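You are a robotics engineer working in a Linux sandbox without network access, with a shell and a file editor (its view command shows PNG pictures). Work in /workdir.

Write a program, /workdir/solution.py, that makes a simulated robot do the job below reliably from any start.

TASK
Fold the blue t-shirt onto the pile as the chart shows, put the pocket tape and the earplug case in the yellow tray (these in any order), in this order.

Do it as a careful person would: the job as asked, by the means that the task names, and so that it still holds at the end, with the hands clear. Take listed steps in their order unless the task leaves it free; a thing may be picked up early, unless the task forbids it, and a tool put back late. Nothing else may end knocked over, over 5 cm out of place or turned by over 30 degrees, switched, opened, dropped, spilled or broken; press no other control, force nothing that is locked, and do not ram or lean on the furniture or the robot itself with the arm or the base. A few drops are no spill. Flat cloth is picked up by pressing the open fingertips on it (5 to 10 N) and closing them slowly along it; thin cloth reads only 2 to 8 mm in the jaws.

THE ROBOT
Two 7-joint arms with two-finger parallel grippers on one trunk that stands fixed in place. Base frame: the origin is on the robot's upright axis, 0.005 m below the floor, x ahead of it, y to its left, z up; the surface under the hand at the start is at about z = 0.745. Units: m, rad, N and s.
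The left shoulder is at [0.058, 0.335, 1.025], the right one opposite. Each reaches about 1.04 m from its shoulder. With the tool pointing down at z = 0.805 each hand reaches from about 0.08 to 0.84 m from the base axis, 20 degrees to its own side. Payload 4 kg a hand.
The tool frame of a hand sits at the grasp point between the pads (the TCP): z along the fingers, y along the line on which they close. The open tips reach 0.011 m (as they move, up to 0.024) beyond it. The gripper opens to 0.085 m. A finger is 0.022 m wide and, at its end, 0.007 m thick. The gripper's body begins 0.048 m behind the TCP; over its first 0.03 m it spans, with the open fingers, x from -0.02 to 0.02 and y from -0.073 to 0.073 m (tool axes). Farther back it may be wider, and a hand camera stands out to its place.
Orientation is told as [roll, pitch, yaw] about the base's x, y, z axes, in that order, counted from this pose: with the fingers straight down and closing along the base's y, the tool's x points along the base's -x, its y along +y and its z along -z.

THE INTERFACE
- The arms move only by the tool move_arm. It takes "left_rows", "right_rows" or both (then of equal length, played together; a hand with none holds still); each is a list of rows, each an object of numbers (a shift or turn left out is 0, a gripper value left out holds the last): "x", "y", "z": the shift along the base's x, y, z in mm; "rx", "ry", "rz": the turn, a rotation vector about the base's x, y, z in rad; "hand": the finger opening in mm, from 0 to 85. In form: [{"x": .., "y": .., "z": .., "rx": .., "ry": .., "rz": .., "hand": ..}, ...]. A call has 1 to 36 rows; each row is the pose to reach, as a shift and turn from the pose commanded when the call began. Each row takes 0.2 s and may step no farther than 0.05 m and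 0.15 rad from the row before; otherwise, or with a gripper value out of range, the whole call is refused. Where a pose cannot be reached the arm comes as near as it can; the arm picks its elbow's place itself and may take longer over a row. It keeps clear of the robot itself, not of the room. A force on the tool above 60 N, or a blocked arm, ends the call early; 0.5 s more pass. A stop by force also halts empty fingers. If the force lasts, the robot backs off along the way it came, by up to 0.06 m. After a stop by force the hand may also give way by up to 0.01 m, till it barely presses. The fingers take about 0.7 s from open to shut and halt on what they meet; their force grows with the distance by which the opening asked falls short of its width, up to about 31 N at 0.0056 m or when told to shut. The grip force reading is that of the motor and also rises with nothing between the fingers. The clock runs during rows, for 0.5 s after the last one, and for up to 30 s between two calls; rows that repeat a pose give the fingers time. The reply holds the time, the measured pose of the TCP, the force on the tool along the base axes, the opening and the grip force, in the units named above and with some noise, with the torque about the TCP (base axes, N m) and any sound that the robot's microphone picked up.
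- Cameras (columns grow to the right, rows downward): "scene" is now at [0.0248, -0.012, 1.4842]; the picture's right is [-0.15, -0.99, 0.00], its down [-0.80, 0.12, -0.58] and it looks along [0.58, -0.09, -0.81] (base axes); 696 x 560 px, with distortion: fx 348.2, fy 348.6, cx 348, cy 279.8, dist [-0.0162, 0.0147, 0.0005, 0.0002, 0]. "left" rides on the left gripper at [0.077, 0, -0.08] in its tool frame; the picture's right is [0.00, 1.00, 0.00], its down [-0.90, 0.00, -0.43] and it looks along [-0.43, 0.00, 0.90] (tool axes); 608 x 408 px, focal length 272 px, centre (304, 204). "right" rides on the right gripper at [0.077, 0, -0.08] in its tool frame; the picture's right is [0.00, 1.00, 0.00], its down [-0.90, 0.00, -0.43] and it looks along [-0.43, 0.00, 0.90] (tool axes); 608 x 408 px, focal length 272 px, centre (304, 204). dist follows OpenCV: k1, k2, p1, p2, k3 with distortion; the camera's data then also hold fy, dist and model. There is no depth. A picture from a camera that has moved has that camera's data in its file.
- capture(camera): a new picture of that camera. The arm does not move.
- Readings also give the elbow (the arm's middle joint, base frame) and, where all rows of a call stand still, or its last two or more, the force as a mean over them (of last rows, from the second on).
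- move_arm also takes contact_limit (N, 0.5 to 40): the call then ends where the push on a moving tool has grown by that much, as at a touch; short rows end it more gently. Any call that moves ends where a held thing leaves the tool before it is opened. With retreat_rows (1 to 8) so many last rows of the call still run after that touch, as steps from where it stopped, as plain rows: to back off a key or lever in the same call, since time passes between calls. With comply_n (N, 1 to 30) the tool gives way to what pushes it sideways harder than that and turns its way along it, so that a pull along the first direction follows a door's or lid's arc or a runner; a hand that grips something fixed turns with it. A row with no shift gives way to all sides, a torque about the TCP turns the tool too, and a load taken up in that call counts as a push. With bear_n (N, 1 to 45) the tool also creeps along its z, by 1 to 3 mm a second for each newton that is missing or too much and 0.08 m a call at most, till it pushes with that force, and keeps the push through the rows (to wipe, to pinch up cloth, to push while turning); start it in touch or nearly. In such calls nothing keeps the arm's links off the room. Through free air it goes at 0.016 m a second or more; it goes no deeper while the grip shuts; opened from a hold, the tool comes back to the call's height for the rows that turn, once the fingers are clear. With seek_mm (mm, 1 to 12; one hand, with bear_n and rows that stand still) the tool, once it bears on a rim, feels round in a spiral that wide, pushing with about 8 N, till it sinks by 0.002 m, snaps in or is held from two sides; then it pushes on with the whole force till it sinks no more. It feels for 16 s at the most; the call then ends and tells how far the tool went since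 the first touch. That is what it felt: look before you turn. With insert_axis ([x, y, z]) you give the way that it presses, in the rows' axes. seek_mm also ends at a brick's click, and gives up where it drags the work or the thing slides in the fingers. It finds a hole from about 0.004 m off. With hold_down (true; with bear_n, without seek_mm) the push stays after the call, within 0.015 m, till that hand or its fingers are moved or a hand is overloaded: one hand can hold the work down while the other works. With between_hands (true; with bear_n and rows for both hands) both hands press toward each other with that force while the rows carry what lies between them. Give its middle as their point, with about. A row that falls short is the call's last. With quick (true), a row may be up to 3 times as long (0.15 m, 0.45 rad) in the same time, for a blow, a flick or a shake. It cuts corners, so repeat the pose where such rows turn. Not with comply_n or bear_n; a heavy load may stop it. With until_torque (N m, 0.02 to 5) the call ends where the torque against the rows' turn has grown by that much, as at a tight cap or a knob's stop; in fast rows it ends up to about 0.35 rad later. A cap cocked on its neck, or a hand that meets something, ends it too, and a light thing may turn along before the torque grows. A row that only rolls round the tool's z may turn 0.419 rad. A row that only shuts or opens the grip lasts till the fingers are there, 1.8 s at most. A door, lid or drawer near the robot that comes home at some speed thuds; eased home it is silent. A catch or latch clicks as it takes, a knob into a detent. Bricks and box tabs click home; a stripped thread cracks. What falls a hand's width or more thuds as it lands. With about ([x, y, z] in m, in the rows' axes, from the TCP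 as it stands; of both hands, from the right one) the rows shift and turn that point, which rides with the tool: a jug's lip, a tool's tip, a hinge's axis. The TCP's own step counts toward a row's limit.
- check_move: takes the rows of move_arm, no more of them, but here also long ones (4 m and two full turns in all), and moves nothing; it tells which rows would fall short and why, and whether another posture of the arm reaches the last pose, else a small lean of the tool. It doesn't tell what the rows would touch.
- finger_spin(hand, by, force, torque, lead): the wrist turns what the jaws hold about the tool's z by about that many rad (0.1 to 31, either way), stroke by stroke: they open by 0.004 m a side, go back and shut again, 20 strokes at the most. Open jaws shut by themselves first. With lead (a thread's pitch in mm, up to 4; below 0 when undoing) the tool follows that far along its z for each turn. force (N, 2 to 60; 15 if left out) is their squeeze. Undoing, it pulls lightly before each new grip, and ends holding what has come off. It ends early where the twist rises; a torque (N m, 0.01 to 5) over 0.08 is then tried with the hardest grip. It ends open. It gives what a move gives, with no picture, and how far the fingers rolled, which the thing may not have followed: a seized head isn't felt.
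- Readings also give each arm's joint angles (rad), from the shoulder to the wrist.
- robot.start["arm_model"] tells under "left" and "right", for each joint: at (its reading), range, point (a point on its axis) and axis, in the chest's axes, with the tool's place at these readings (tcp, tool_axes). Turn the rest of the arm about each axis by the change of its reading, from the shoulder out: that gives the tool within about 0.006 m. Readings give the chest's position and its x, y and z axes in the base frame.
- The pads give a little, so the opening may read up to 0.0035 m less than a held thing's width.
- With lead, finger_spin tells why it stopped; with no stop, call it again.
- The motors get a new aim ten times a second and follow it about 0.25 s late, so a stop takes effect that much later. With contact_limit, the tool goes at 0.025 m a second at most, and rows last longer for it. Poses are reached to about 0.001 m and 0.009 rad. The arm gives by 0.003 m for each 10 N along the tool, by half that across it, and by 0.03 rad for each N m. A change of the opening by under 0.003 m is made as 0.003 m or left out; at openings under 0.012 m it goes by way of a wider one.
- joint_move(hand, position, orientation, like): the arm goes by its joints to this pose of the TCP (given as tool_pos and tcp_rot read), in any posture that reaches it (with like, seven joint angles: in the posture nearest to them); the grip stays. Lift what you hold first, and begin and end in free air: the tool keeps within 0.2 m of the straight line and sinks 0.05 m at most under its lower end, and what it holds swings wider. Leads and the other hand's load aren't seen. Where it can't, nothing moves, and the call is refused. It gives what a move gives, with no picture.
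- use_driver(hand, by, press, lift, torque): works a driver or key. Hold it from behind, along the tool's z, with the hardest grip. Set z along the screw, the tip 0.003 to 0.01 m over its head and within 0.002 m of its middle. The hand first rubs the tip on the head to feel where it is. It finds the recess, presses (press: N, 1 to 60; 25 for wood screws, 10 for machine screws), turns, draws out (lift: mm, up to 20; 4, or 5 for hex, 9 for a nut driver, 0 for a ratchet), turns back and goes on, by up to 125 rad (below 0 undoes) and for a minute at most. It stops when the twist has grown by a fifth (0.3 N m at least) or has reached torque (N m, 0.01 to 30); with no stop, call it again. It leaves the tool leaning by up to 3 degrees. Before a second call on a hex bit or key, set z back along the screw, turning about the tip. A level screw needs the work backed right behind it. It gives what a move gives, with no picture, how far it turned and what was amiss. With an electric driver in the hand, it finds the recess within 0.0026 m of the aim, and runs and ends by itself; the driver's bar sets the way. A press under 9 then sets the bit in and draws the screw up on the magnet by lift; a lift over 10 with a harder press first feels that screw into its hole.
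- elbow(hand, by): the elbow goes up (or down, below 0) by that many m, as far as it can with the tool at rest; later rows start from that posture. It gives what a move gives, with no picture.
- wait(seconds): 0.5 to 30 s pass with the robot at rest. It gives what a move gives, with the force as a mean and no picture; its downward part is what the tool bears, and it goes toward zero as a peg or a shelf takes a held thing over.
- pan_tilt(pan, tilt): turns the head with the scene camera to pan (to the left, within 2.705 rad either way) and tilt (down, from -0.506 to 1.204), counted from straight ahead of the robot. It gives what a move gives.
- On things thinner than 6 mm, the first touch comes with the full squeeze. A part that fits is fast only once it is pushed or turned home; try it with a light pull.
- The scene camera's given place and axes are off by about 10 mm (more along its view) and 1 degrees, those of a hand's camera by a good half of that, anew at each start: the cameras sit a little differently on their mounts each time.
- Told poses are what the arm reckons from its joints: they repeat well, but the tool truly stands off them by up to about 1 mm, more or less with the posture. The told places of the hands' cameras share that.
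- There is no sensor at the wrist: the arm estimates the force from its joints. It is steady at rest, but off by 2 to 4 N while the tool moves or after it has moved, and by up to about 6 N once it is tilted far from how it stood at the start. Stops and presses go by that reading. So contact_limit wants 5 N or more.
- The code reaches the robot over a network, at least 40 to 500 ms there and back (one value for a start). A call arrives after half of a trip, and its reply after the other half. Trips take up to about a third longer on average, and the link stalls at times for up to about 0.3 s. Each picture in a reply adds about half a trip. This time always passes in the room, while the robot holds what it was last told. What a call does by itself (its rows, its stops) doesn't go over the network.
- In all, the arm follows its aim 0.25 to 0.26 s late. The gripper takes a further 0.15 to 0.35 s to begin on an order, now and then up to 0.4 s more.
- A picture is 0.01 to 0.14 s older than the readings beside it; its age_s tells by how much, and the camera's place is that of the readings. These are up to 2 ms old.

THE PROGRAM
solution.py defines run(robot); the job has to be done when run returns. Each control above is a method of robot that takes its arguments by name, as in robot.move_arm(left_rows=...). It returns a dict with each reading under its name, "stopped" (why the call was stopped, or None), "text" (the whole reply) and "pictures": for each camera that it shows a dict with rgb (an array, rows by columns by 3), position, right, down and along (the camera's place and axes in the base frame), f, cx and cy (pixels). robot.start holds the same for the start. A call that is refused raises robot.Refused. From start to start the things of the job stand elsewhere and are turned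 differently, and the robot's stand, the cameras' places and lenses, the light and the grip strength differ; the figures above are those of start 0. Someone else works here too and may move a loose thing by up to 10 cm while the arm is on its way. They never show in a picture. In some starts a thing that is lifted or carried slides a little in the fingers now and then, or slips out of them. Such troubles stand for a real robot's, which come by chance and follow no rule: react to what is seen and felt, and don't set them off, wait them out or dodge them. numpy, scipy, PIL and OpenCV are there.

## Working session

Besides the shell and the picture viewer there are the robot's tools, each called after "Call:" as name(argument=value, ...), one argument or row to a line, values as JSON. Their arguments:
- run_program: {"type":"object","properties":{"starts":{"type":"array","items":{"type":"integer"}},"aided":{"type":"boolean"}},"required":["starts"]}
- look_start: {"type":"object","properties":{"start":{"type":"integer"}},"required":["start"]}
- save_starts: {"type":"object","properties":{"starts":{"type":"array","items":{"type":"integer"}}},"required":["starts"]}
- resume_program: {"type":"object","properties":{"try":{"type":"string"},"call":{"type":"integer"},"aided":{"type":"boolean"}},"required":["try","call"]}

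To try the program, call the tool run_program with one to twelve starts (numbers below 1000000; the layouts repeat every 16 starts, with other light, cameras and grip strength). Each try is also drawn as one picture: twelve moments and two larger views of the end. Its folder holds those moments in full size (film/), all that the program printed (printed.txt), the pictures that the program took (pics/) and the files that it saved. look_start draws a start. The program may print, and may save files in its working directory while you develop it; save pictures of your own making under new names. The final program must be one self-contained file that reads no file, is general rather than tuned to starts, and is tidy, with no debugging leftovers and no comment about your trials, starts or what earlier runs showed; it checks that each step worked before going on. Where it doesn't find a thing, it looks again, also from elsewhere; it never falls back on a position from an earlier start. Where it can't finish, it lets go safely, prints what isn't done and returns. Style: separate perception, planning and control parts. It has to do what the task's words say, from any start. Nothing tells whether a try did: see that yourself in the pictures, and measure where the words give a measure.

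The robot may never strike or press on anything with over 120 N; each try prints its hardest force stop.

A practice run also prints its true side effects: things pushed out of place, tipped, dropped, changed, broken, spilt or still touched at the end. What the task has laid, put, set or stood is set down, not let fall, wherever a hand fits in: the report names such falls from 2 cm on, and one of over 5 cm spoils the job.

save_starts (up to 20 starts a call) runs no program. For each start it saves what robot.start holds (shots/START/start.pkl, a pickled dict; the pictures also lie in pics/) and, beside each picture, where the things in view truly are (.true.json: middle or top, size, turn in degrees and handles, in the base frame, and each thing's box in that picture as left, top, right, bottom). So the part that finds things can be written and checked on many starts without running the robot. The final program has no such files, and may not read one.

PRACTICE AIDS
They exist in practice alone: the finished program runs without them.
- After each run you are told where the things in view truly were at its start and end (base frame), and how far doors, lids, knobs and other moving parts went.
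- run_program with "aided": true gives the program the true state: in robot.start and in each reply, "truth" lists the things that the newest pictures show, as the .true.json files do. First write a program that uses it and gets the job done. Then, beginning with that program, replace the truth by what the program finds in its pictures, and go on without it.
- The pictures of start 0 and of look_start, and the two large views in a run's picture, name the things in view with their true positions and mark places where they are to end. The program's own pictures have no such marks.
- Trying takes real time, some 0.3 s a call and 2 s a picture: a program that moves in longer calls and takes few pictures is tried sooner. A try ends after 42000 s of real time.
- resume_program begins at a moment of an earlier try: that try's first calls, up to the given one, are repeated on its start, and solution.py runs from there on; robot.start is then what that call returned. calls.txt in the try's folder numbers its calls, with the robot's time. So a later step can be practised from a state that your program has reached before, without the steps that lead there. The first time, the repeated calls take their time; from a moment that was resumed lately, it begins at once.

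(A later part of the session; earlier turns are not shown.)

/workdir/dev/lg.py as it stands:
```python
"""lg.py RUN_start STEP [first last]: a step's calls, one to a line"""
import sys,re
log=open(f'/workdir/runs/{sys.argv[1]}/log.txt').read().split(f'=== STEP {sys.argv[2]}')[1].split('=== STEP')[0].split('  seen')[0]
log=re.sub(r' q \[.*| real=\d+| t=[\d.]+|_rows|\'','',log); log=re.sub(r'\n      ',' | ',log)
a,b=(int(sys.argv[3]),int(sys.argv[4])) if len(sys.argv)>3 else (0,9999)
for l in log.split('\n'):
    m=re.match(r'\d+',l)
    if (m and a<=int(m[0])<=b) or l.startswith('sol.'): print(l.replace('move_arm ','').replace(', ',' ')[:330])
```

Call:
run_program(
  starts=[48,49,50,51,52,53,54,56,58,59,60,61],
  aided=true,
)

```text
start 48: the program ran to its end; ended at 402 s after 203 calls; force stops 0; side effects: ww tray was pushed out of place; ww pile was pushed out of place; picture: runs/027_start48/film.png
truly, at the start (base frame, m): blue t-shirt middle [0.732, -0.196, 0.747], its own corners (two of the hem, then the upper outer ends) [[0.981, -0.563, 0.747], [0.484, -0.563, 0.747], [0.37, -0.014, 0.747], [1.094, -0.013, 0.746]], the middle of its top edge [0.732, 0.118, 0.747], 100% lying open; pocket tape middle [0.387, 0.184, 0.758], turned -173.0 degrees; yellow tray top [0.537, 0.229, 0.749], turned -90.0 degrees; earplug case middle [0.394, 0.355, 0.755], turned 70.0 degrees; yellow tray middle [0.537, 0.229, 0.76], turned -90.0 degrees
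truly, at the end (base frame, m): blue t-shirt middle [0.492, -0.365, 0.796], its own corners (two of the hem, then the upper outer ends) [[0.625, -0.318, 0.8], [0.603, -0.434, 0.8], [0.524, -0.291, 0.803], [0.514, -0.421, 0.803]], the middle of its top edge [0.664, -0.356, 0.798], 28% lying open; pocket tape middle [0.693, 0.345, 0.758], turned -91.0 degrees; yellow tray top [0.841, 0.363, 0.749], turned -90.0 degrees; earplug case middle [0.694, 0.406, 0.755], turned 89.0 degrees; folded t-shirt middle [0.52, -0.36, 0.774], turned -86.0 degrees; folded t-shirt middle [0.537, -0.364, 0.754], turned -89.0 degrees
real 3416

start 49: the program ran to its end; ended at 473 s after 199 calls; force stops 0; side effects: ww tray was pushed out of place; ww pile was pushed out of place; picture: runs/027_start49/film.png
truly, at the start (base frame, m): blue t-shirt middle [0.723, -0.247, 0.745], its own corners (two of the hem, then the upper outer ends) [[0.937, -0.636, 0.745], [0.442, -0.59, 0.745], [0.379, -0.033, 0.744], [1.1, -0.099, 0.744]], the middle of its top edge [0.751, 0.065, 0.745], 100% lying open; pocket tape middle [0.423, 0.203, 0.756], turned -82.0 degrees; yellow tray top [0.567, 0.193, 0.747], turned -95.0 degrees; earplug case middle [0.41, 0.288, 0.753], turned -131.0 degrees; yellow tray middle [0.567, 0.193, 0.758], turned -95.0 degrees
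truly, at the end (base frame, m): blue t-shirt middle [0.492, -0.388, 0.794], its own corners (two of the hem, then the upper outer ends) [[0.631, -0.401, 0.797], [0.58, -0.503, 0.793], [0.536, -0.322, 0.795], [0.508, -0.476, 0.798]], the middle of its top edge [0.67, -0.423, 0.784], 26% lying open; pocket tape middle [0.746, 0.346, 0.756], turned 85.0 degrees; yellow tray top [0.891, 0.289, 0.747], turned -95.0 degrees; earplug case middle [0.741, 0.285, 0.753], turned -95.0 degrees; folded t-shirt middle [0.514, -0.395, 0.772], turned -103.0 degrees; folded t-shirt middle [0.528, -0.41, 0.752], turned -105.0 degrees
real 3778

start 50: the program ran to its end; ended at 412 s after 209 calls; force stops 0; side effects: ww tray was pushed out of place; ww pile was pushed out of place; picture: runs/027_start50/film.png
truly, at the start (base frame, m): blue t-shirt middle [0.692, -0.173, 0.75], its own corners (two of the hem, then the upper outer ends) [[0.978, -0.513, 0.749], [0.483, -0.565, 0.749], [0.313, -0.03, 0.749], [1.033, 0.045, 0.749]], the middle of its top edge [0.659, 0.138, 0.749], 100% lying open; pocket tape middle [0.325, 0.132, 0.761], turned -55.0 degrees; yellow tray top [0.454, 0.229, 0.752], turned -84.0 degrees; earplug case middle [0.308, 0.324, 0.758], turned -105.0 degrees; yellow tray middle [0.454, 0.229, 0.763], turned -84.0 degrees
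truly, at the end (base frame, m): blue t-shirt middle [0.495, -0.301, 0.798], its own corners (two of the hem, then the upper outer ends) [[0.621, -0.231, 0.795], [0.608, -0.378, 0.799], [0.52, -0.218, 0.801], [0.544, -0.36, 0.804]], the middle of its top edge [0.68, -0.264, 0.789], 28% lying open; pocket tape middle [0.629, 0.368, 0.761], turned -84.0 degrees; yellow tray top [0.775, 0.398, 0.752], turned -84.0 degrees; earplug case middle [0.623, 0.426, 0.758], turned -84.0 degrees; folded t-shirt middle [0.519, -0.296, 0.777], turned -81.0 degrees; folded t-shirt middle [0.536, -0.299, 0.757], turned -84.0 degrees
real 3230

start 51: the program ran to its end; ended at 358 s after 192 calls; force stops 0; side effects: ww pile was pushed out of place; ww tray was pushed out of place; picture: runs/027_start51/film.png
truly, at the start (base frame, m): blue t-shirt middle [0.739, -0.257, 0.748], its own corners (two of the hem, then the upper outer ends) [[0.997, -0.617, 0.747], [0.5, -0.63, 0.747], [0.372, -0.084, 0.747], [1.096, -0.065, 0.747]], the middle of its top edge [0.731, 0.056, 0.747], 100% lying open; pocket tape middle [0.382, 0.165, 0.759], turned -97.0 degrees; yellow tray top [0.533, 0.163, 0.75], turned -89.0 degrees; earplug case middle [0.39, 0.321, 0.756], turned 120.0 degrees; yellow tray middle [0.533, 0.163, 0.761], turned -89.0 degrees
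truly, at the end (base frame, m): blue t-shirt middle [0.502, -0.322, 0.796], its own corners (two of the hem, then the upper outer ends) [[0.632, -0.257, 0.794], [0.605, -0.429, 0.803], [0.518, -0.261, 0.808], [0.551, -0.382, 0.79]], the middle of its top edge [0.681, -0.31, 0.796], 29% lying open; pocket tape middle [0.67, 0.276, 0.759], turned -84.0 degrees; yellow tray top [0.823, 0.3, 0.75], turned -88.0 degrees; earplug case middle [0.674, 0.342, 0.756], turned 91.0 degrees; folded t-shirt middle [0.531, -0.318, 0.775], turned -84.0 degrees; folded t-shirt middle [0.547, -0.32, 0.755], turned -86.0 degrees
real 3153

start 52: the program ran to its end; ended at 378 s after 197 calls; force stops 0; side effects: ww tray was pushed out of place; ww pile was pushed out of place; picture: runs/027_start52/film.png
truly, at the start (base frame, m): blue t-shirt middle [0.759, -0.153, 0.741], its own corners (two of the hem, then the upper outer ends) [[1.018, -0.513, 0.741], [0.521, -0.527, 0.741], [0.392, 0.019, 0.741], [1.116, 0.04, 0.741]], the middle of its top edge [0.75, 0.16, 0.741], 100% lying open; pocket tape middle [0.455, 0.119, 0.752], turned -89.0 degrees; yellow tray top [0.552, 0.266, 0.743], turned -88.0 degrees; earplug case middle [0.497, 0.417, 0.749], turned -22.0 degrees; yellow tray middle [0.552, 0.266, 0.754], turned -88.0 degrees
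truly, at the end (base frame, m): blue t-shirt middle [0.516, -0.32, 0.79], its own corners (two of the hem, then the upper outer ends) [[0.654, -0.282, 0.794], [0.619, -0.416, 0.792], [0.535, -0.255, 0.802], [0.554, -0.384, 0.79]], the middle of its top edge [0.698, -0.309, 0.78], 27% lying open; pocket tape middle [0.687, 0.39, 0.752], turned 92.0 degrees; yellow tray top [0.834, 0.406, 0.743], turned -88.0 degrees; earplug case middle [0.685, 0.446, 0.749], turned 92.0 degrees; folded t-shirt middle [0.547, -0.31, 0.769], turned -88.0 degrees; folded t-shirt middle [0.564, -0.318, 0.748], turned -91.0 degrees
real 3303

start 53: the program ran to its end; ended at 479 s after 195 calls; force stops 0; side effects: ww pile was pushed out of place; ww tray was pushed out of place; picture: runs/027_start53/film.png
truly, at the start (base frame, m): blue t-shirt middle [0.683, -0.281, 0.741], its own corners (two of the hem, then the upper outer ends) [[0.932, -0.647, 0.74], [0.435, -0.649, 0.74], [0.32, -0.1, 0.74], [1.044, -0.097, 0.74]], the middle of its top edge [0.682, 0.032, 0.74], 100% lying open; pocket tape middle [0.359, 0.125, 0.752], turned -89.0 degrees; yellow tray top [0.486, 0.143, 0.743], turned -90.0 degrees; earplug case middle [0.395, 0.287, 0.749], turned -93.0 degrees; yellow tray middle [0.486, 0.143, 0.754], turned -90.0 degrees
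truly, at the end (base frame, m): blue t-shirt middle [0.493, -0.344, 0.79], its own corners (two of the hem, then the upper outer ends) [[0.627, -0.28, 0.796], [0.619, -0.417, 0.793], [0.5, -0.282, 0.802], [0.548, -0.404, 0.795]], the middle of its top edge [0.663, -0.314, 0.78], 28% lying open; pocket tape middle [0.69, 0.259, 0.752], turned -89.0 degrees; yellow tray top [0.838, 0.276, 0.743], turned -90.0 degrees; earplug case middle [0.69, 0.319, 0.749], turned -91.0 degrees; folded t-shirt middle [0.519, -0.336, 0.768], turned -82.0 degrees; folded t-shirt middle [0.535, -0.334, 0.748], turned -85.0 degrees
real 3836

start 54: the program ran to its end; ended at 440 s after 201 calls; force stops 0; side effects: ww tray was pushed out of place; ww pile was pushed out of place; picture: runs/027_start54/film.png
truly, at the start (base frame, m): blue t-shirt middle [0.732, -0.153, 0.744], its own corners (two of the hem, then the upper outer ends) [[0.989, -0.514, 0.744], [0.492, -0.526, 0.744], [0.366, 0.021, 0.744], [1.09, 0.038, 0.744]], the middle of its top edge [0.725, 0.16, 0.744], 100% lying open; pocket tape middle [0.396, 0.403, 0.755], turned 95.0 degrees; yellow tray top [0.527, 0.267, 0.746], turned -89.0 degrees; earplug case middle [0.382, 0.235, 0.752], turned -47.0 degrees; yellow tray middle [0.527, 0.267, 0.757], turned -89.0 degrees
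truly, at the end (base frame, m): blue t-shirt middle [0.492, -0.314, 0.793], its own corners (two of the hem, then the upper outer ends) [[0.629, -0.27, 0.796], [0.601, -0.378, 0.793], [0.525, -0.245, 0.801], [0.528, -0.376, 0.8]], the middle of its top edge [0.68, -0.308, 0.783], 28% lying open; pocket tape middle [0.675, 0.449, 0.755], turned 91.0 degrees; yellow tray top [0.824, 0.406, 0.746], turned -88.0 degrees; earplug case middle [0.675, 0.387, 0.752], turned 91.0 degrees; folded t-shirt middle [0.523, -0.311, 0.772], turned -88.0 degrees; folded t-shirt middle [0.54, -0.319, 0.751], turned -91.0 degrees
real 3667

start 56: the program ran to its end; ended at 384 s after 201 calls; force stops 0; side effects: ww tray was pushed out of place; picture: runs/027_start56/film.png
truly, at the start (base frame, m): blue t-shirt middle [0.668, -0.274, 0.743], its own corners (two of the hem, then the upper outer ends) [[0.882, -0.663, 0.743], [0.387, -0.618, 0.743], [0.324, -0.06, 0.742], [1.045, -0.126, 0.742]], the middle of its top edge [0.696, 0.037, 0.743], 100% lying open; pocket tape middle [0.405, 0.045, 0.754], turned -56.0 degrees; yellow tray top [0.512, 0.166, 0.745], turned -95.0 degrees; earplug case middle [0.422, 0.3, 0.751], turned -6.0 degrees; yellow tray middle [0.512, 0.166, 0.756], turned -95.0 degrees
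truly, at the end (base frame, m): blue t-shirt middle [0.529, -0.046, 0.753], its own corners (two of the hem, then the upper outer ends) [[0.585, 0.086, 0.753], [0.445, 0.037, 0.75], [0.621, 0.019, 0.746], [0.443, 0.005, 0.756]], the middle of its top edge [0.549, 0.146, 0.743], 27% lying open; pocket tape middle [0.725, 0.334, 0.754], turned 86.0 degrees; yellow tray top [0.869, 0.277, 0.745], turned -96.0 degrees; earplug case middle [0.721, 0.273, 0.751], turned -94.0 degrees
FAILED in draw_pile_near Unfinished('a move fell short (out of reach)')
real 2512

start 58: the program ran to its end; ended at 411 s after 217 calls; force stops 0; side effects: ww pile was pushed out of place; ww tray was pushed out of place; picture: runs/027_start58/film.png
truly, at the start (base frame, m): blue t-shirt middle [0.769, -0.189, 0.742], its own corners (two of the hem, then the upper outer ends) [[1.022, -0.554, 0.742], [0.524, -0.559, 0.742], [0.406, -0.011, 0.741], [1.13, -0.003, 0.741]], the middle of its top edge [0.766, 0.124, 0.742], 100% lying open; pocket tape middle [0.483, 0.115, 0.753], turned -98.0 degrees; yellow tray top [0.57, 0.234, 0.744], turned -89.0 degrees; earplug case middle [0.405, 0.309, 0.75], turned -103.0 degrees; yellow tray middle [0.57, 0.234, 0.755], turned -89.0 degrees
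truly, at the end (base frame, m): blue t-shirt middle [0.555, -0.371, 0.79], its own corners (two of the hem, then the upper outer ends) [[0.695, -0.371, 0.797], [0.676, -0.436, 0.788], [0.615, -0.307, 0.793], [0.582, -0.46, 0.789]], the middle of its top edge [0.729, -0.409, 0.788], 28% lying open; pocket tape middle [0.704, 0.414, 0.753], turned 90.0 degrees; yellow tray top [0.854, 0.369, 0.744], turned -89.0 degrees; earplug case middle [0.704, 0.354, 0.75], turned -89.0 degrees; folded t-shirt middle [0.574, -0.372, 0.769], turned -103.0 degrees; folded t-shirt middle [0.586, -0.379, 0.749], turned -105.0 degrees
real 3287

start 59: the program ran to its end; ended at 473 s after 203 calls; force stops 0; side effects: ww tray was pushed out of place; ww pile was pushed out of place; picture: runs/027_start59/film.png
truly, at the start (base frame, m): blue t-shirt middle [0.726, -0.307, 0.745], its own corners (two of the hem, then the upper outer ends) [[0.956, -0.686, 0.744], [0.459, -0.662, 0.744], [0.373, -0.107, 0.744], [1.097, -0.143, 0.744]], the middle of its top edge [0.742, 0.006, 0.744], 100% lying open; pocket tape middle [0.385, 0.092, 0.756], turned -77.0 degrees; yellow tray top [0.552, 0.127, 0.747], turned -93.0 degrees; earplug case middle [0.43, 0.203, 0.753], turned 146.0 degrees; yellow tray middle [0.552, 0.127, 0.758], turned -93.0 degrees
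truly, at the end (base frame, m): blue t-shirt middle [0.493, -0.373, 0.793], its own corners (two of the hem, then the upper outer ends) [[0.637, -0.374, 0.791], [0.572, -0.49, 0.797], [0.534, -0.316, 0.8], [0.511, -0.459, 0.798]], the middle of its top edge [0.67, -0.408, 0.788], 28% lying open; pocket tape middle [0.72, 0.234, 0.756], turned -93.0 degrees; yellow tray top [0.871, 0.241, 0.747], turned -93.0 degrees; earplug case middle [0.723, 0.294, 0.753], turned 87.0 degrees; folded t-shirt middle [0.525, -0.381, 0.772], turned -101.0 degrees; folded t-shirt middle [0.539, -0.393, 0.752], turned -104.0 degrees
real 3700

start 60: the program ran to its end; ended at 403 s after 222 calls; force stops 0; side effects: ww pile was pushed out of place; ww tray was pushed out of place; picture: runs/027_start60/film.png
truly, at the start (base frame, m): blue t-shirt middle [0.762, -0.294, 0.751], its own corners (two of the hem, then the upper outer ends) [[0.992, -0.673, 0.751], [0.495, -0.649, 0.751], [0.41, -0.094, 0.75], [1.133, -0.13, 0.75]], the middle of its top edge [0.778, 0.019, 0.751], 100% lying open; pocket tape middle [0.456, 0.038, 0.762], turned -86.0 degrees; yellow tray top [0.589, 0.14, 0.753], turned -93.0 degrees; earplug case middle [0.491, 0.26, 0.759], turned -162.0 degrees; yellow tray middle [0.589, 0.14, 0.764], turned -93.0 degrees
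truly, at the end (base frame, m): blue t-shirt middle [0.523, -0.39, 0.8], its own corners (two of the hem, then the upper outer ends) [[0.66, -0.36, 0.8], [0.649, -0.448, 0.798], [0.566, -0.31, 0.802], [0.569, -0.472, 0.798]], the middle of its top edge [0.7, -0.362, 0.792], 27% lying open; pocket tape middle [0.731, 0.254, 0.762], turned -90.0 degrees; yellow tray top [0.882, 0.261, 0.753], turned -94.0 degrees; earplug case middle [0.735, 0.314, 0.759], turned -93.0 degrees; folded t-shirt middle [0.55, -0.398, 0.778], turned -86.0 degrees; folded t-shirt middle [0.566, -0.401, 0.758], turned -89.0 degrees
real 3884

start 61: the program ran to its end; ended at 476 s after 201 calls; force stops 0; side effects: ww tray was pushed out of place; ww pile was pushed out of place; picture: runs/027_start61/film.png
truly, at the start (base frame, m): blue t-shirt middle [0.714, -0.199, 0.741], its own corners (two of the hem, then the upper outer ends) [[0.962, -0.567, 0.74], [0.465, -0.566, 0.74], [0.352, -0.016, 0.74], [1.076, -0.017, 0.74]], the middle of its top edge [0.714, 0.114, 0.74], 100% lying open; pocket tape middle [0.372, 0.381, 0.751], turned -125.0 degrees; yellow tray top [0.519, 0.226, 0.742], turned -90.0 degrees; earplug case middle [0.449, 0.094, 0.748], turned 162.0 degrees; yellow tray middle [0.519, 0.226, 0.753], turned -90.0 degrees
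truly, at the end (base frame, m): blue t-shirt middle [0.511, -0.379, 0.789], its own corners (two of the hem, then the upper outer ends) [[0.656, -0.377, 0.795], [0.566, -0.509, 0.793], [0.541, -0.322, 0.799], [0.539, -0.464, 0.789]], the middle of its top edge [0.673, -0.433, 0.789], 28% lying open; pocket tape middle [0.693, 0.334, 0.751], turned -90.0 degrees; yellow tray top [0.842, 0.351, 0.742], turned -90.0 degrees; earplug case middle [0.693, 0.395, 0.748], turned -91.0 degrees; folded t-shirt middle [0.536, -0.38, 0.768], turned -106.0 degrees; folded t-shirt middle [0.548, -0.385, 0.748], turned -109.0 degrees
real 3774
```

```bash
cd /workdir && ls src dev runs | head -100 && wc -l src/*.py && python3 dev/lg.py 027_start56 5 | tail -40
```

```text
dev:
base.py
build.py
clear.py
collar.py
common.py
drag.py
e1.py
e2.py
e3.py
geo.py
h_film.py
h_g2.py
h_grip.py
h_scan.py
h_x.py
kin.py
lg.py
lib.py
mont.py
pinches.py
prepost.py
rep.py
stack.py
stage.py
sub.py
tips.py
vis.py
whole.py
wrap.py

runs:
002_start0
003_start0
004_start0
004_start1
004_start12
004_start4
005_start0
005_start11
005_start15
005_start8
007_start12
007_start4
008_start0
008_start12
008_start15
008_start4
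009_start0
010_start0
010_start12
010_start5
011_start0
011_start12
011_start5
012_start0
013_start0
014_start0
015_start0
016_start0
017_start0
018_start12
018_start2
018_start3
018_start6
018_start7
018_start8
019_start7
020_start12
021_start12
022_start48
022_start49
022_start52
022_start53
022_start54
022_start56
022_start57
022_start58
022_start59
022_start61
022_start62
022_start63
023_start49
023_start50
023_start51
023_start52
023_start53
023_start54
023_start55
023_start56
023_start58
023_start60
023_start61
023_start62
024_start48
024_start50
024_start51
024_start52
024_start53
024_start54
   64 src/a_head.py
  347 src/b_perception.py
  400 src/c_planning.py
  186 src/d_control.py
  137 src/e_scene.py
  355 src/f_job.py
 1489 total
188 {left: 10} | l [0.3896 0.5305 1.0692] F [3.0 -0.4 0.8] w 0.0851 g 0.0
189 {right: 15} | r [0.4163 -0.8167 1.1376] F [-2.1 0.9 -1.2] w 0.0851 g 0.0
190 joint_move {hand: right} | r [0.4146 -0.8173 1.1377] F [-1.3 1.1 -0.3] w 0.0851 g 0.0
191 capture right
192 {right: 14} | r [0.5028 -0.7469 0.8731] F [-0.3 0.7 2.0] w 0.0851 g 0.0
193 {right: 3} | r [0.5039 -0.7474 0.8212] F [0.5 1.0 1.2] w 0.0851 g 0.2
194 {right: 3 bear_n: 8} | r [0.5033 -0.7476 0.8136] F [1.1 2.0 2.3] w 0.0851 g 0.1
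195 {right: 3 bear_n: 8} | r [0.5032 -0.7473 0.8085] F [0.7 -1.6 3.1] w 0.0851 g 0.1
196 {right: 3 bear_n: 8} | r [0.5031 -0.7475 0.8043] F [0.0 -0.7 1.6] w 0.0851 g 0.0
197 {right: 3 bear_n: 8} | r [0.5035 -0.7476 0.7985] F [0.4 -0.5 2.5] w 0.0851 g 0.1
198 {right: 24 bear_n: 8} | r [0.4947 -0.3262 0.7558] F [-0.4 -1.6 2.2] w 0.0851 g 0.0
sol.Unfinished: a move fell short (out of reach)
199 capture left
200 capture right
201 capture scene
```

```bash
cd /workdir && cat src/a_head.py src/b_perception.py
```

```text
"""Folds a t-shirt onto its pile, then puts the pocket tape and the earplug case in the tray.

Both hands meet only over the front left of the table. So the tray and the small things
are set aside, the shirt is folded there and the pile is drawn next to it; the pile and
the tray go back to their places before the tray is filled.
"""
from dataclasses import dataclass, replace
from itertools import chain

import cv2
import numpy as np
from scipy import ndimage
from scipy.optimize import least_squares
from scipy.spatial.transform import Rotation

HANDS = ("left", "right")
UP = np.array([0.0, 0.0, 1.0])
NOMINAL_GROUND = 0.745


class Unfinished(Exception):
    """A step did not work and cannot be made good."""


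def vec(*values):
    return np.array(values, float)


def unit(v):
    return np.asarray(v, float) / np.linalg.norm(v)


def toward(angle):
    """The level unit vector at this bearing."""
    return vec(np.cos(angle), np.sin(angle))


def bearing(v):
    return float(np.arctan2(v[1], v[0]))


def left_of(v):
    return vec(-v[1], v[0])


def wrap(angle, period=2 * np.pi):
    return (angle + period / 2) % period - period / 2


def at_height(xy, z):
    """Level points, one or many, with a height added."""
    xy = np.asarray(xy, float)[..., :2]
    return np.concatenate([xy, np.full(xy.shape[:-1] + (1,), z)], axis=-1)


def turn(rotvec):
    return Rotation.from_rotvec(rotvec).as_matrix()


def turn_between(first, second):
    """The rotation vector that takes one orientation to another."""
    return Rotation.from_matrix(second @ first.T).as_rotvec()


# ======================================================================================
# Perception: from pictures to outlines and places in the base frame
# ======================================================================================

WORK_MIDDLE, WORK_RADIUS = vec(0.7, -0.25), 0.8
CAMERA_IN_TOOL = vec(0.077, 0.0, -0.08)
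CAMERA_AXES_IN_TOOL = np.array([[0, 1, 0], [-0.9021, 0, -0.4316], [-0.4316, 0, 0.9021]])


@dataclass
class Mount:
    """How a hand camera sits off its told place, and the pixels of the open fingertips."""
    shift: np.ndarray
    roll: float
    tips: np.ndarray


def match_edges(image, edges, search):
    """The shift in pixels that best lays some straight edges on those of an image."""
    slope_x, slope_y = cv2.Sobel(image, -1, 1, 0), cv2.Sobel(image, -1, 0, 1)
    score, zoom = 0, 4
    for edge in edges:
        normal = left_of(unit(edge[-1] - edge[0]))
        slope = (slope_x * normal[0] + slope_y * normal[1]).astype(np.float32)
        patches = [cv2.getRectSubPix(slope, (2 * search + 1,) * 2, p.tolist()) for p in edge]
        score = score + np.log(np.linalg.norm(np.mean(patches, axis=0), axis=-1) + 0.05)
    score = cv2.resize(score, None, fx=zoom, fy=zoom, interpolation=cv2.INTER_CUBIC)
    row, column = np.unravel_index(score.argmax(), score.shape)
    return (vec(column, row) + 0.5) / zoom - 0.5 - search


def find_mount(picture):
    """Calibrates a hand camera on the edges of the wide open fingertips in its picture."""
    face, inner, outer, tip = 0.010, 0.0425, 0.0505, 0.0097
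    ends = [((face, inner + 0.001, tip), (face, outer - 0.001, tip)),
            ((face - 0.001, inner, tip), (face - 0.013, inner, tip)),
            ((face, outer, tip - 0.001), (face, outer, tip - 0.010)),
            ((-face, inner, tip - 0.003), (-face, inner, tip - 0.020))]
    edges = np.array([[np.linspace(a, b, 12) * vec(1, side, 1) for a, b in ends] for side in (-1, 1)])

    def pixels(points, error):
        ray = (points - CAMERA_IN_TOOL - error[:3]) @ CAMERA_AXES_IN_TOOL.T @ turn(UP * error[3])
        return ray[..., :2] / ray[..., 2:] * picture["f"] + vec(picture["cx"], picture["cy"]) - 0.5

    middles, error = edges.mean(axis=(1, 2)), np.zeros(4)
    for blur, search in ((2.5, 45), (1.5, 20), (1.0, 5)):
        image = cv2.GaussianBlur(np.log(picture["rgb"].astype(np.float32) + 12), (0, 0), blur)
        found = pixels(middles, error) + [match_edges(image, finger, search) for finger in pixels(edges, error)]
        error = least_squares(lambda e: (pixels(middles, e) - found).ravel(), error).x
    return Mount(error[:3], error[3], pixels(edges[:, 0, 0], error))


class View:
    """One picture with the geometry of its camera."""

    def __init__(self, picture, mount=None):
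        self.rgb = cv2.GaussianBlur(picture["rgb"].astype(np.float32), (0, 0), 0.6)
        self.place = vec(*picture["position"])
        self.axes = np.array([picture["right"], picture["down"], picture["along"]], float)
        self.focal = vec(picture["f"], picture.get("fy", picture["f"]))
        self.centre = vec(picture["cx"], picture["cy"]) - 0.5
        self.distortion = picture.get("dist", np.zeros(5))
        self.mount = mount
        if mount:
            self.place = self.place + self.axes.T @ CAMERA_AXES_IN_TOOL @ mount.shift
            self.axes = turn(UP * mount.roll).T @ self.axes

    def colours(self, points):
        """The colours at a grid of points, and which of the points are in sight."""
        ray = (points - self.place) @ self.axes.T
        depth = np.maximum(ray[..., 2], 0.01)
        x, y = np.clip(ray[..., 0] / depth, -2, 2), np.clip(ray[..., 1] / depth, -2, 2)
        k1, k2, p1, p2, k3 = self.distortion
        r2 = x * x + y * y
        gain = 1 + r2 * (k1 + r2 * (k2 + r2 * k3))
        u = (x * gain + 2 * p1 * x * y + p2 * (r2 + 2 * x * x)) * self.focal[0] + self.centre[0]
        v = (y * gain + 2 * p2 * x * y + p1 * (r2 + 2 * y * y)) * self.focal[1] + self.centre[1]
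        rows, columns = self.rgb.shape[:2]
        seen = (ray[..., 2] > 0.01) & (u > 0) & (u < columns - 1) & (v > 0) & (v < rows - 1)
        if self.mount:
            (u1, v1), (u2, v2) = self.mount.tips
            seen &= (v < min(v1, v2) - 6) | ((u > u1 + 15) & (u < u2 - 15))
        return cv2.remap(self.rgb, u.astype(np.float32), v.astype(np.float32), cv2.INTER_LINEAR), seen


def excess(first, second):
    return (first - second) / (first + second + 12)


def is_blue(r, g, b):
    return (excess(b, r) > 0.17) & (excess(b, g) > 0.07)


def is_red(r, g, b):
    return (excess(r, g) > 0.27) & (excess(g, b) < 0.25)


def is_green(r, g, b):
    return (excess(g, r) > 0.17) & (excess(g, b) > 0.07)


def is_yellow(r, g, b):
    return (excess(g, b) > 0.25) & (excess(r, g) > -0.03)


def find_outlines(views, colour, height, middle, radius, cell):
    """Outlines of the patches of a colour on a level plane, largest first.

    Each cell of the plane is taken from the view that sees it most steeply."""
    steps = np.arange(-radius, radius, cell)
    grid = at_height(np.stack(np.meshgrid(steps, steps), axis=-1) + middle, height)
    mask, best = np.zeros(grid.shape[:2], bool), np.zeros(grid.shape[:2])
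    for view in views:
        rgb, seen = view.colours(grid)
        steepness = seen * (view.place[2] - height) / np.linalg.norm(grid - view.place, axis=-1)
        mask = np.where(steepness > best, colour(*np.moveaxis(rgb, -1, 0)), mask)
        best = np.maximum(best, steepness)
    mask = cv2.medianBlur(mask.astype(np.uint8), 3)
    contours = cv2.findContours(mask, cv2.RETR_EXTERNAL, cv2.CHAIN_APPROX_NONE)[0]
    return sorted((c[:, 0] * cell - radius + middle for c in contours if len(c) > 8), key=area, reverse=True)


def in_sight(views, points, height):
    """Whether each of the points shows in at least one of the views."""
    return np.any([view.colours(at_height(points[None], height))[1] for view in views], axis=0).all()


def area(outline):
    return cv2.contourArea(outline.astype(np.float32))


def centroid(outline):
    moments = cv2.moments((outline * 1000).astype(np.float32))
    return vec(moments["m10"], moments["m01"]) / moments["m00"] / 1000


def distance_to(outline, point):
    """How far a point lies outside an outline; below zero inside."""
    return -cv2.pointPolygonTest(outline.astype(np.float32), point.tolist(), True)


def hull(*point_sets):
    return cv2.convexHull(np.vstack(point_sets).astype(np.float32))[:, 0].astype(float)


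def farthest(outline, direction):
    """The point where an outline reaches farthest in a direction."""
    reach = outline @ unit(direction)
    return outline[reach > reach.max() - 0.001].mean(axis=0)


def corner_near(outline, place, direction, within):
    """The corner of an outline that points in a direction and lies near a place, or None."""
    near = outline[np.linalg.norm(outline - place, axis=1) < within]
    return farthest(near, direction) if len(near) >= 20 else None


def square_directions(outline):
    """The four directions along which most of an outline runs."""
    cell = np.median(np.abs(np.diff(outline, axis=0)).max(axis=1))
    chords = np.roll(outline, int(0.08 / cell), axis=0) - outline
    angles = np.arctan2(chords[:, 1], chords[:, 0])
    trials = np.arange(0, np.pi / 2, 0.002)
    votes = np.exp(-0.5 * (wrap(angles - trials[:, None], np.pi / 2) / 0.05) ** 2).sum(axis=1)
    return [toward(trials[votes.argmax()] + k * np.pi / 2) for k in range(4)]


class Garment:
    """The outline of a flat or folded shirt; `up` points to its collar, `right` across it."""

    def __init__(self, outline, collar_side=None):
        self.outline = outline
        directions = square_directions(outline)
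        if collar_side is None:
            self.up = -max(directions, key=self.straight_length)
        else:
            self.up = max(directions, key=lambda d: d @ collar_side)
        self.right = -left_of(self.up)
        along = outline @ self.up
        self.top = along.max()
        self.bottom = np.median(along[along < along.min() + 0.03])
        self.length = self.top - self.bottom
        self.sides = self.sides_between(self.bottom + 0.03, self.bottom + 0.28)
        self.width = self.sides[1] - self.sides[0]

    def straight_length(self, direction):
        """How much of the outline lies along its very end in this direction."""
        reach = self.outline @ direction
        return np.mean(reach > np.percentile(reach, 99) - 0.008)

    def sides_between(self, low, high):
        """Where the two side edges run in a stretch of the length."""
        along, across = self.outline @ self.up, self.outline @ self.right
        bands = [across[np.abs(along - at) < 0.005] for at in np.arange(low, high, 0.01)]
        return np.median([(band.min(), band.max()) for band in bands if len(band)], axis=0)

    def point(self, along, across):
        return self.up * along + self.right * across

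    def edge(self, along, across):
        """How far the shirt reaches in one of its four directions."""
        return {(1, 0): self.top, (-1, 0): -self.bottom, (0, 1): self.sides[1], (0, -1): -self.sides[0]}[along, across]

    def shoulders(self):
        """Where along the shirt the two corners beside the collar lie."""
        return np.mean([farthest(self.outline, self.point(0.7, side)) for side in (-1, 1)], axis=0) @ self.up

    def neck(self):
        """Where across the shirt the middle between the two points of the collar lies."""
        points = [farthest(self.outline, self.up + side * 0.25 * self.right) for side in (-1, 1)]
        return np.mean(points, axis=0) @ self.right

    def collar(self):
        return self.point(self.top, self.neck())

    def middle(self):
        return self.point((self.top + self.bottom) / 2, self.sides.mean())

    def bottom_middle(self):
        return self.point(self.bottom, self.sides.mean())


def find_flat_shirt(view, ground):
    """The blue patch that is as large as a spread shirt, or None."""
    outlines = find_outlines([view], is_blue, ground, WORK_MIDDLE, WORK_RADIUS, 0.004)
    return Garment(outlines[0]) if outlines and area(outlines[0]) > 0.2 else None


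def find_pile_middle(view, height, shirt):
    """The middle of a broad blue patch beside the shirt, or None."""
    for outline in find_outlines([view], is_blue, height, WORK_MIDDLE, WORK_RADIUS, 0.004):
        if area(outline) > 0.03 and box_around(outline).width > 0.14:
            if distance_to(shirt.outline, centroid(outline)) > 0.03:
                return centroid(outline)
    return None


def find_print(view, garment, height):
    """The middle of the print, which is not blue, on top of a folded shirt; None if it shows none."""
    along, across = np.meshgrid(np.linspace(-0.14, 0.12, 130), np.linspace(-0.1, 0.1, 100))
    points = garment.middle() + garment.point(along[..., None], across[..., None])
    printed = ~is_blue(*np.moveaxis(view.colours(at_height(points, height))[0], -1, 0))
    return points[printed].mean(axis=0) if printed.mean() > 0.05 else None


def overhang(stack, pile):
    """How far the outline of a pile has grown on its worst side."""
    sides = np.column_stack([pile.up, -pile.up, pile.right, -pile.right])
    return np.max(np.percentile(stack.outline @ sides, 97, axis=0) - np.percentile(pile.outline @ sides, 97, axis=0))


@dataclass
class Box:
    """The footprint of a rigid thing; `along` is the direction of its longer side."""
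    middle: np.ndarray
    along: np.ndarray
    length: float
    width: float

    def corners(self):
        a, b = self.along * self.length / 2, left_of(self.along) * self.width / 2
        return self.middle + np.array([a + b, a - b, -a - b, b - a])


def box_around(outline):
    middle, (a, b), degrees = cv2.minAreaRect((outline * 1000).astype(np.float32))
    along = toward(np.radians(degrees if a > b else degrees + 90))
    return Box(vec(*middle) / 1000, along, max(a, b) / 1000, min(a, b) / 1000)


@dataclass(frozen=True)
class Thing:
    name: str
    colour: object
    length: float
    width: float
    height: float
    outline_height: float


TAPE = Thing("pocket tape", is_red, 0.055, 0.050, 0.026, 0.017)
CASE = Thing("earplug case", is_green, 0.046, 0.034, 0.020, 0.013)
TRAY = Thing("yellow tray", is_yellow, 0.160, 0.130, 0.030, 0.030)
TRAY_WALL, TRAY_FLOOR = 0.005, 0.004


def find_thing(view, thing, ground, middle, radius, tolerance=0.25):
    """The footprint of the patch that has a thing's colour and about its size, or None."""
    outlines = find_outlines([view], thing.colour, ground + thing.outline_height, middle, radius, radius / 250)
    for box in map(box_around, outlines):
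        if max(abs(box.length / thing.length - 1), abs(box.width / thing.width - 1)) < tolerance:
            return box
    return None


def lies_in_tray(box, tray):
    return all(distance_to(tray.corners(), corner) < 0.002 for corner in box.corners())


def find_table_edge(view, height, start, outward, span=0.09, search=0.35):
    """The point where the bright top ends, going outward from a point on it."""
    steps, offsets = np.arange(0, search, 0.002), np.linspace(-span, span, 40)
    drops = []
    for skew in np.arange(-0.15, 0.15, 0.01):
        line = offsets[:, None] * (left_of(outward) + skew * outward)
        rgb, seen = view.colours(at_height(start + steps[:, None, None] * outward + line, height))
        slope = ndimage.gaussian_filter1d(np.log(rgb[..., 0] + 10), 1.5, axis=0, order=1)
        drops.append(np.percentile(-slope * ndimage.minimum_filter1d(seen, 13, axis=0), 25, axis=1))
    drops = np.max(drops, axis=0)
    if drops.max() < 0.03:
        return None
    first = np.argmax(drops > max(0.03, 0.3 * drops.max()))
    return start + outward * steps[first + drops[first:first + 6].argmax()]


@dataclass
class Table:
    """The near left corner of the top, and the directions away from the robot and to its left."""
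    corner: np.ndarray
    away: np.ndarray
    left: np.ndarray

    def from_front(self, points):
        return (points - self.corner) @ self.away

    def from_left(self, points):
        return (self.corner - points) @ self.left

    def point(self, from_front, from_left):
        return self.corner + self.away * from_front - self.left * from_left


def find_front_edge(view, height, shirt):
    """The point of the table's front edge that lies below a view, or None."""
    return find_table_edge(view, height, shirt.point(view.place[:2] @ shirt.up, shirt.sides[0] - 0.02), -shirt.right)


def find_table(left_view, right_view, height, shirt):
    """The table from two views above its front edge, or None."""
    front, other = (find_front_edge(view, height, shirt) for view in (left_view, right_view))
    if front is None or other is None:
        return None
    left = unit(front - other)
    away = -left_of(left)
    side = find_table_edge(left_view, height, front + away * 0.11 + left * (shirt.top + 0.05 - front @ shirt.up), left)
    return None if side is None else Table(front + left * ((side - front) @ left), away, left)
```

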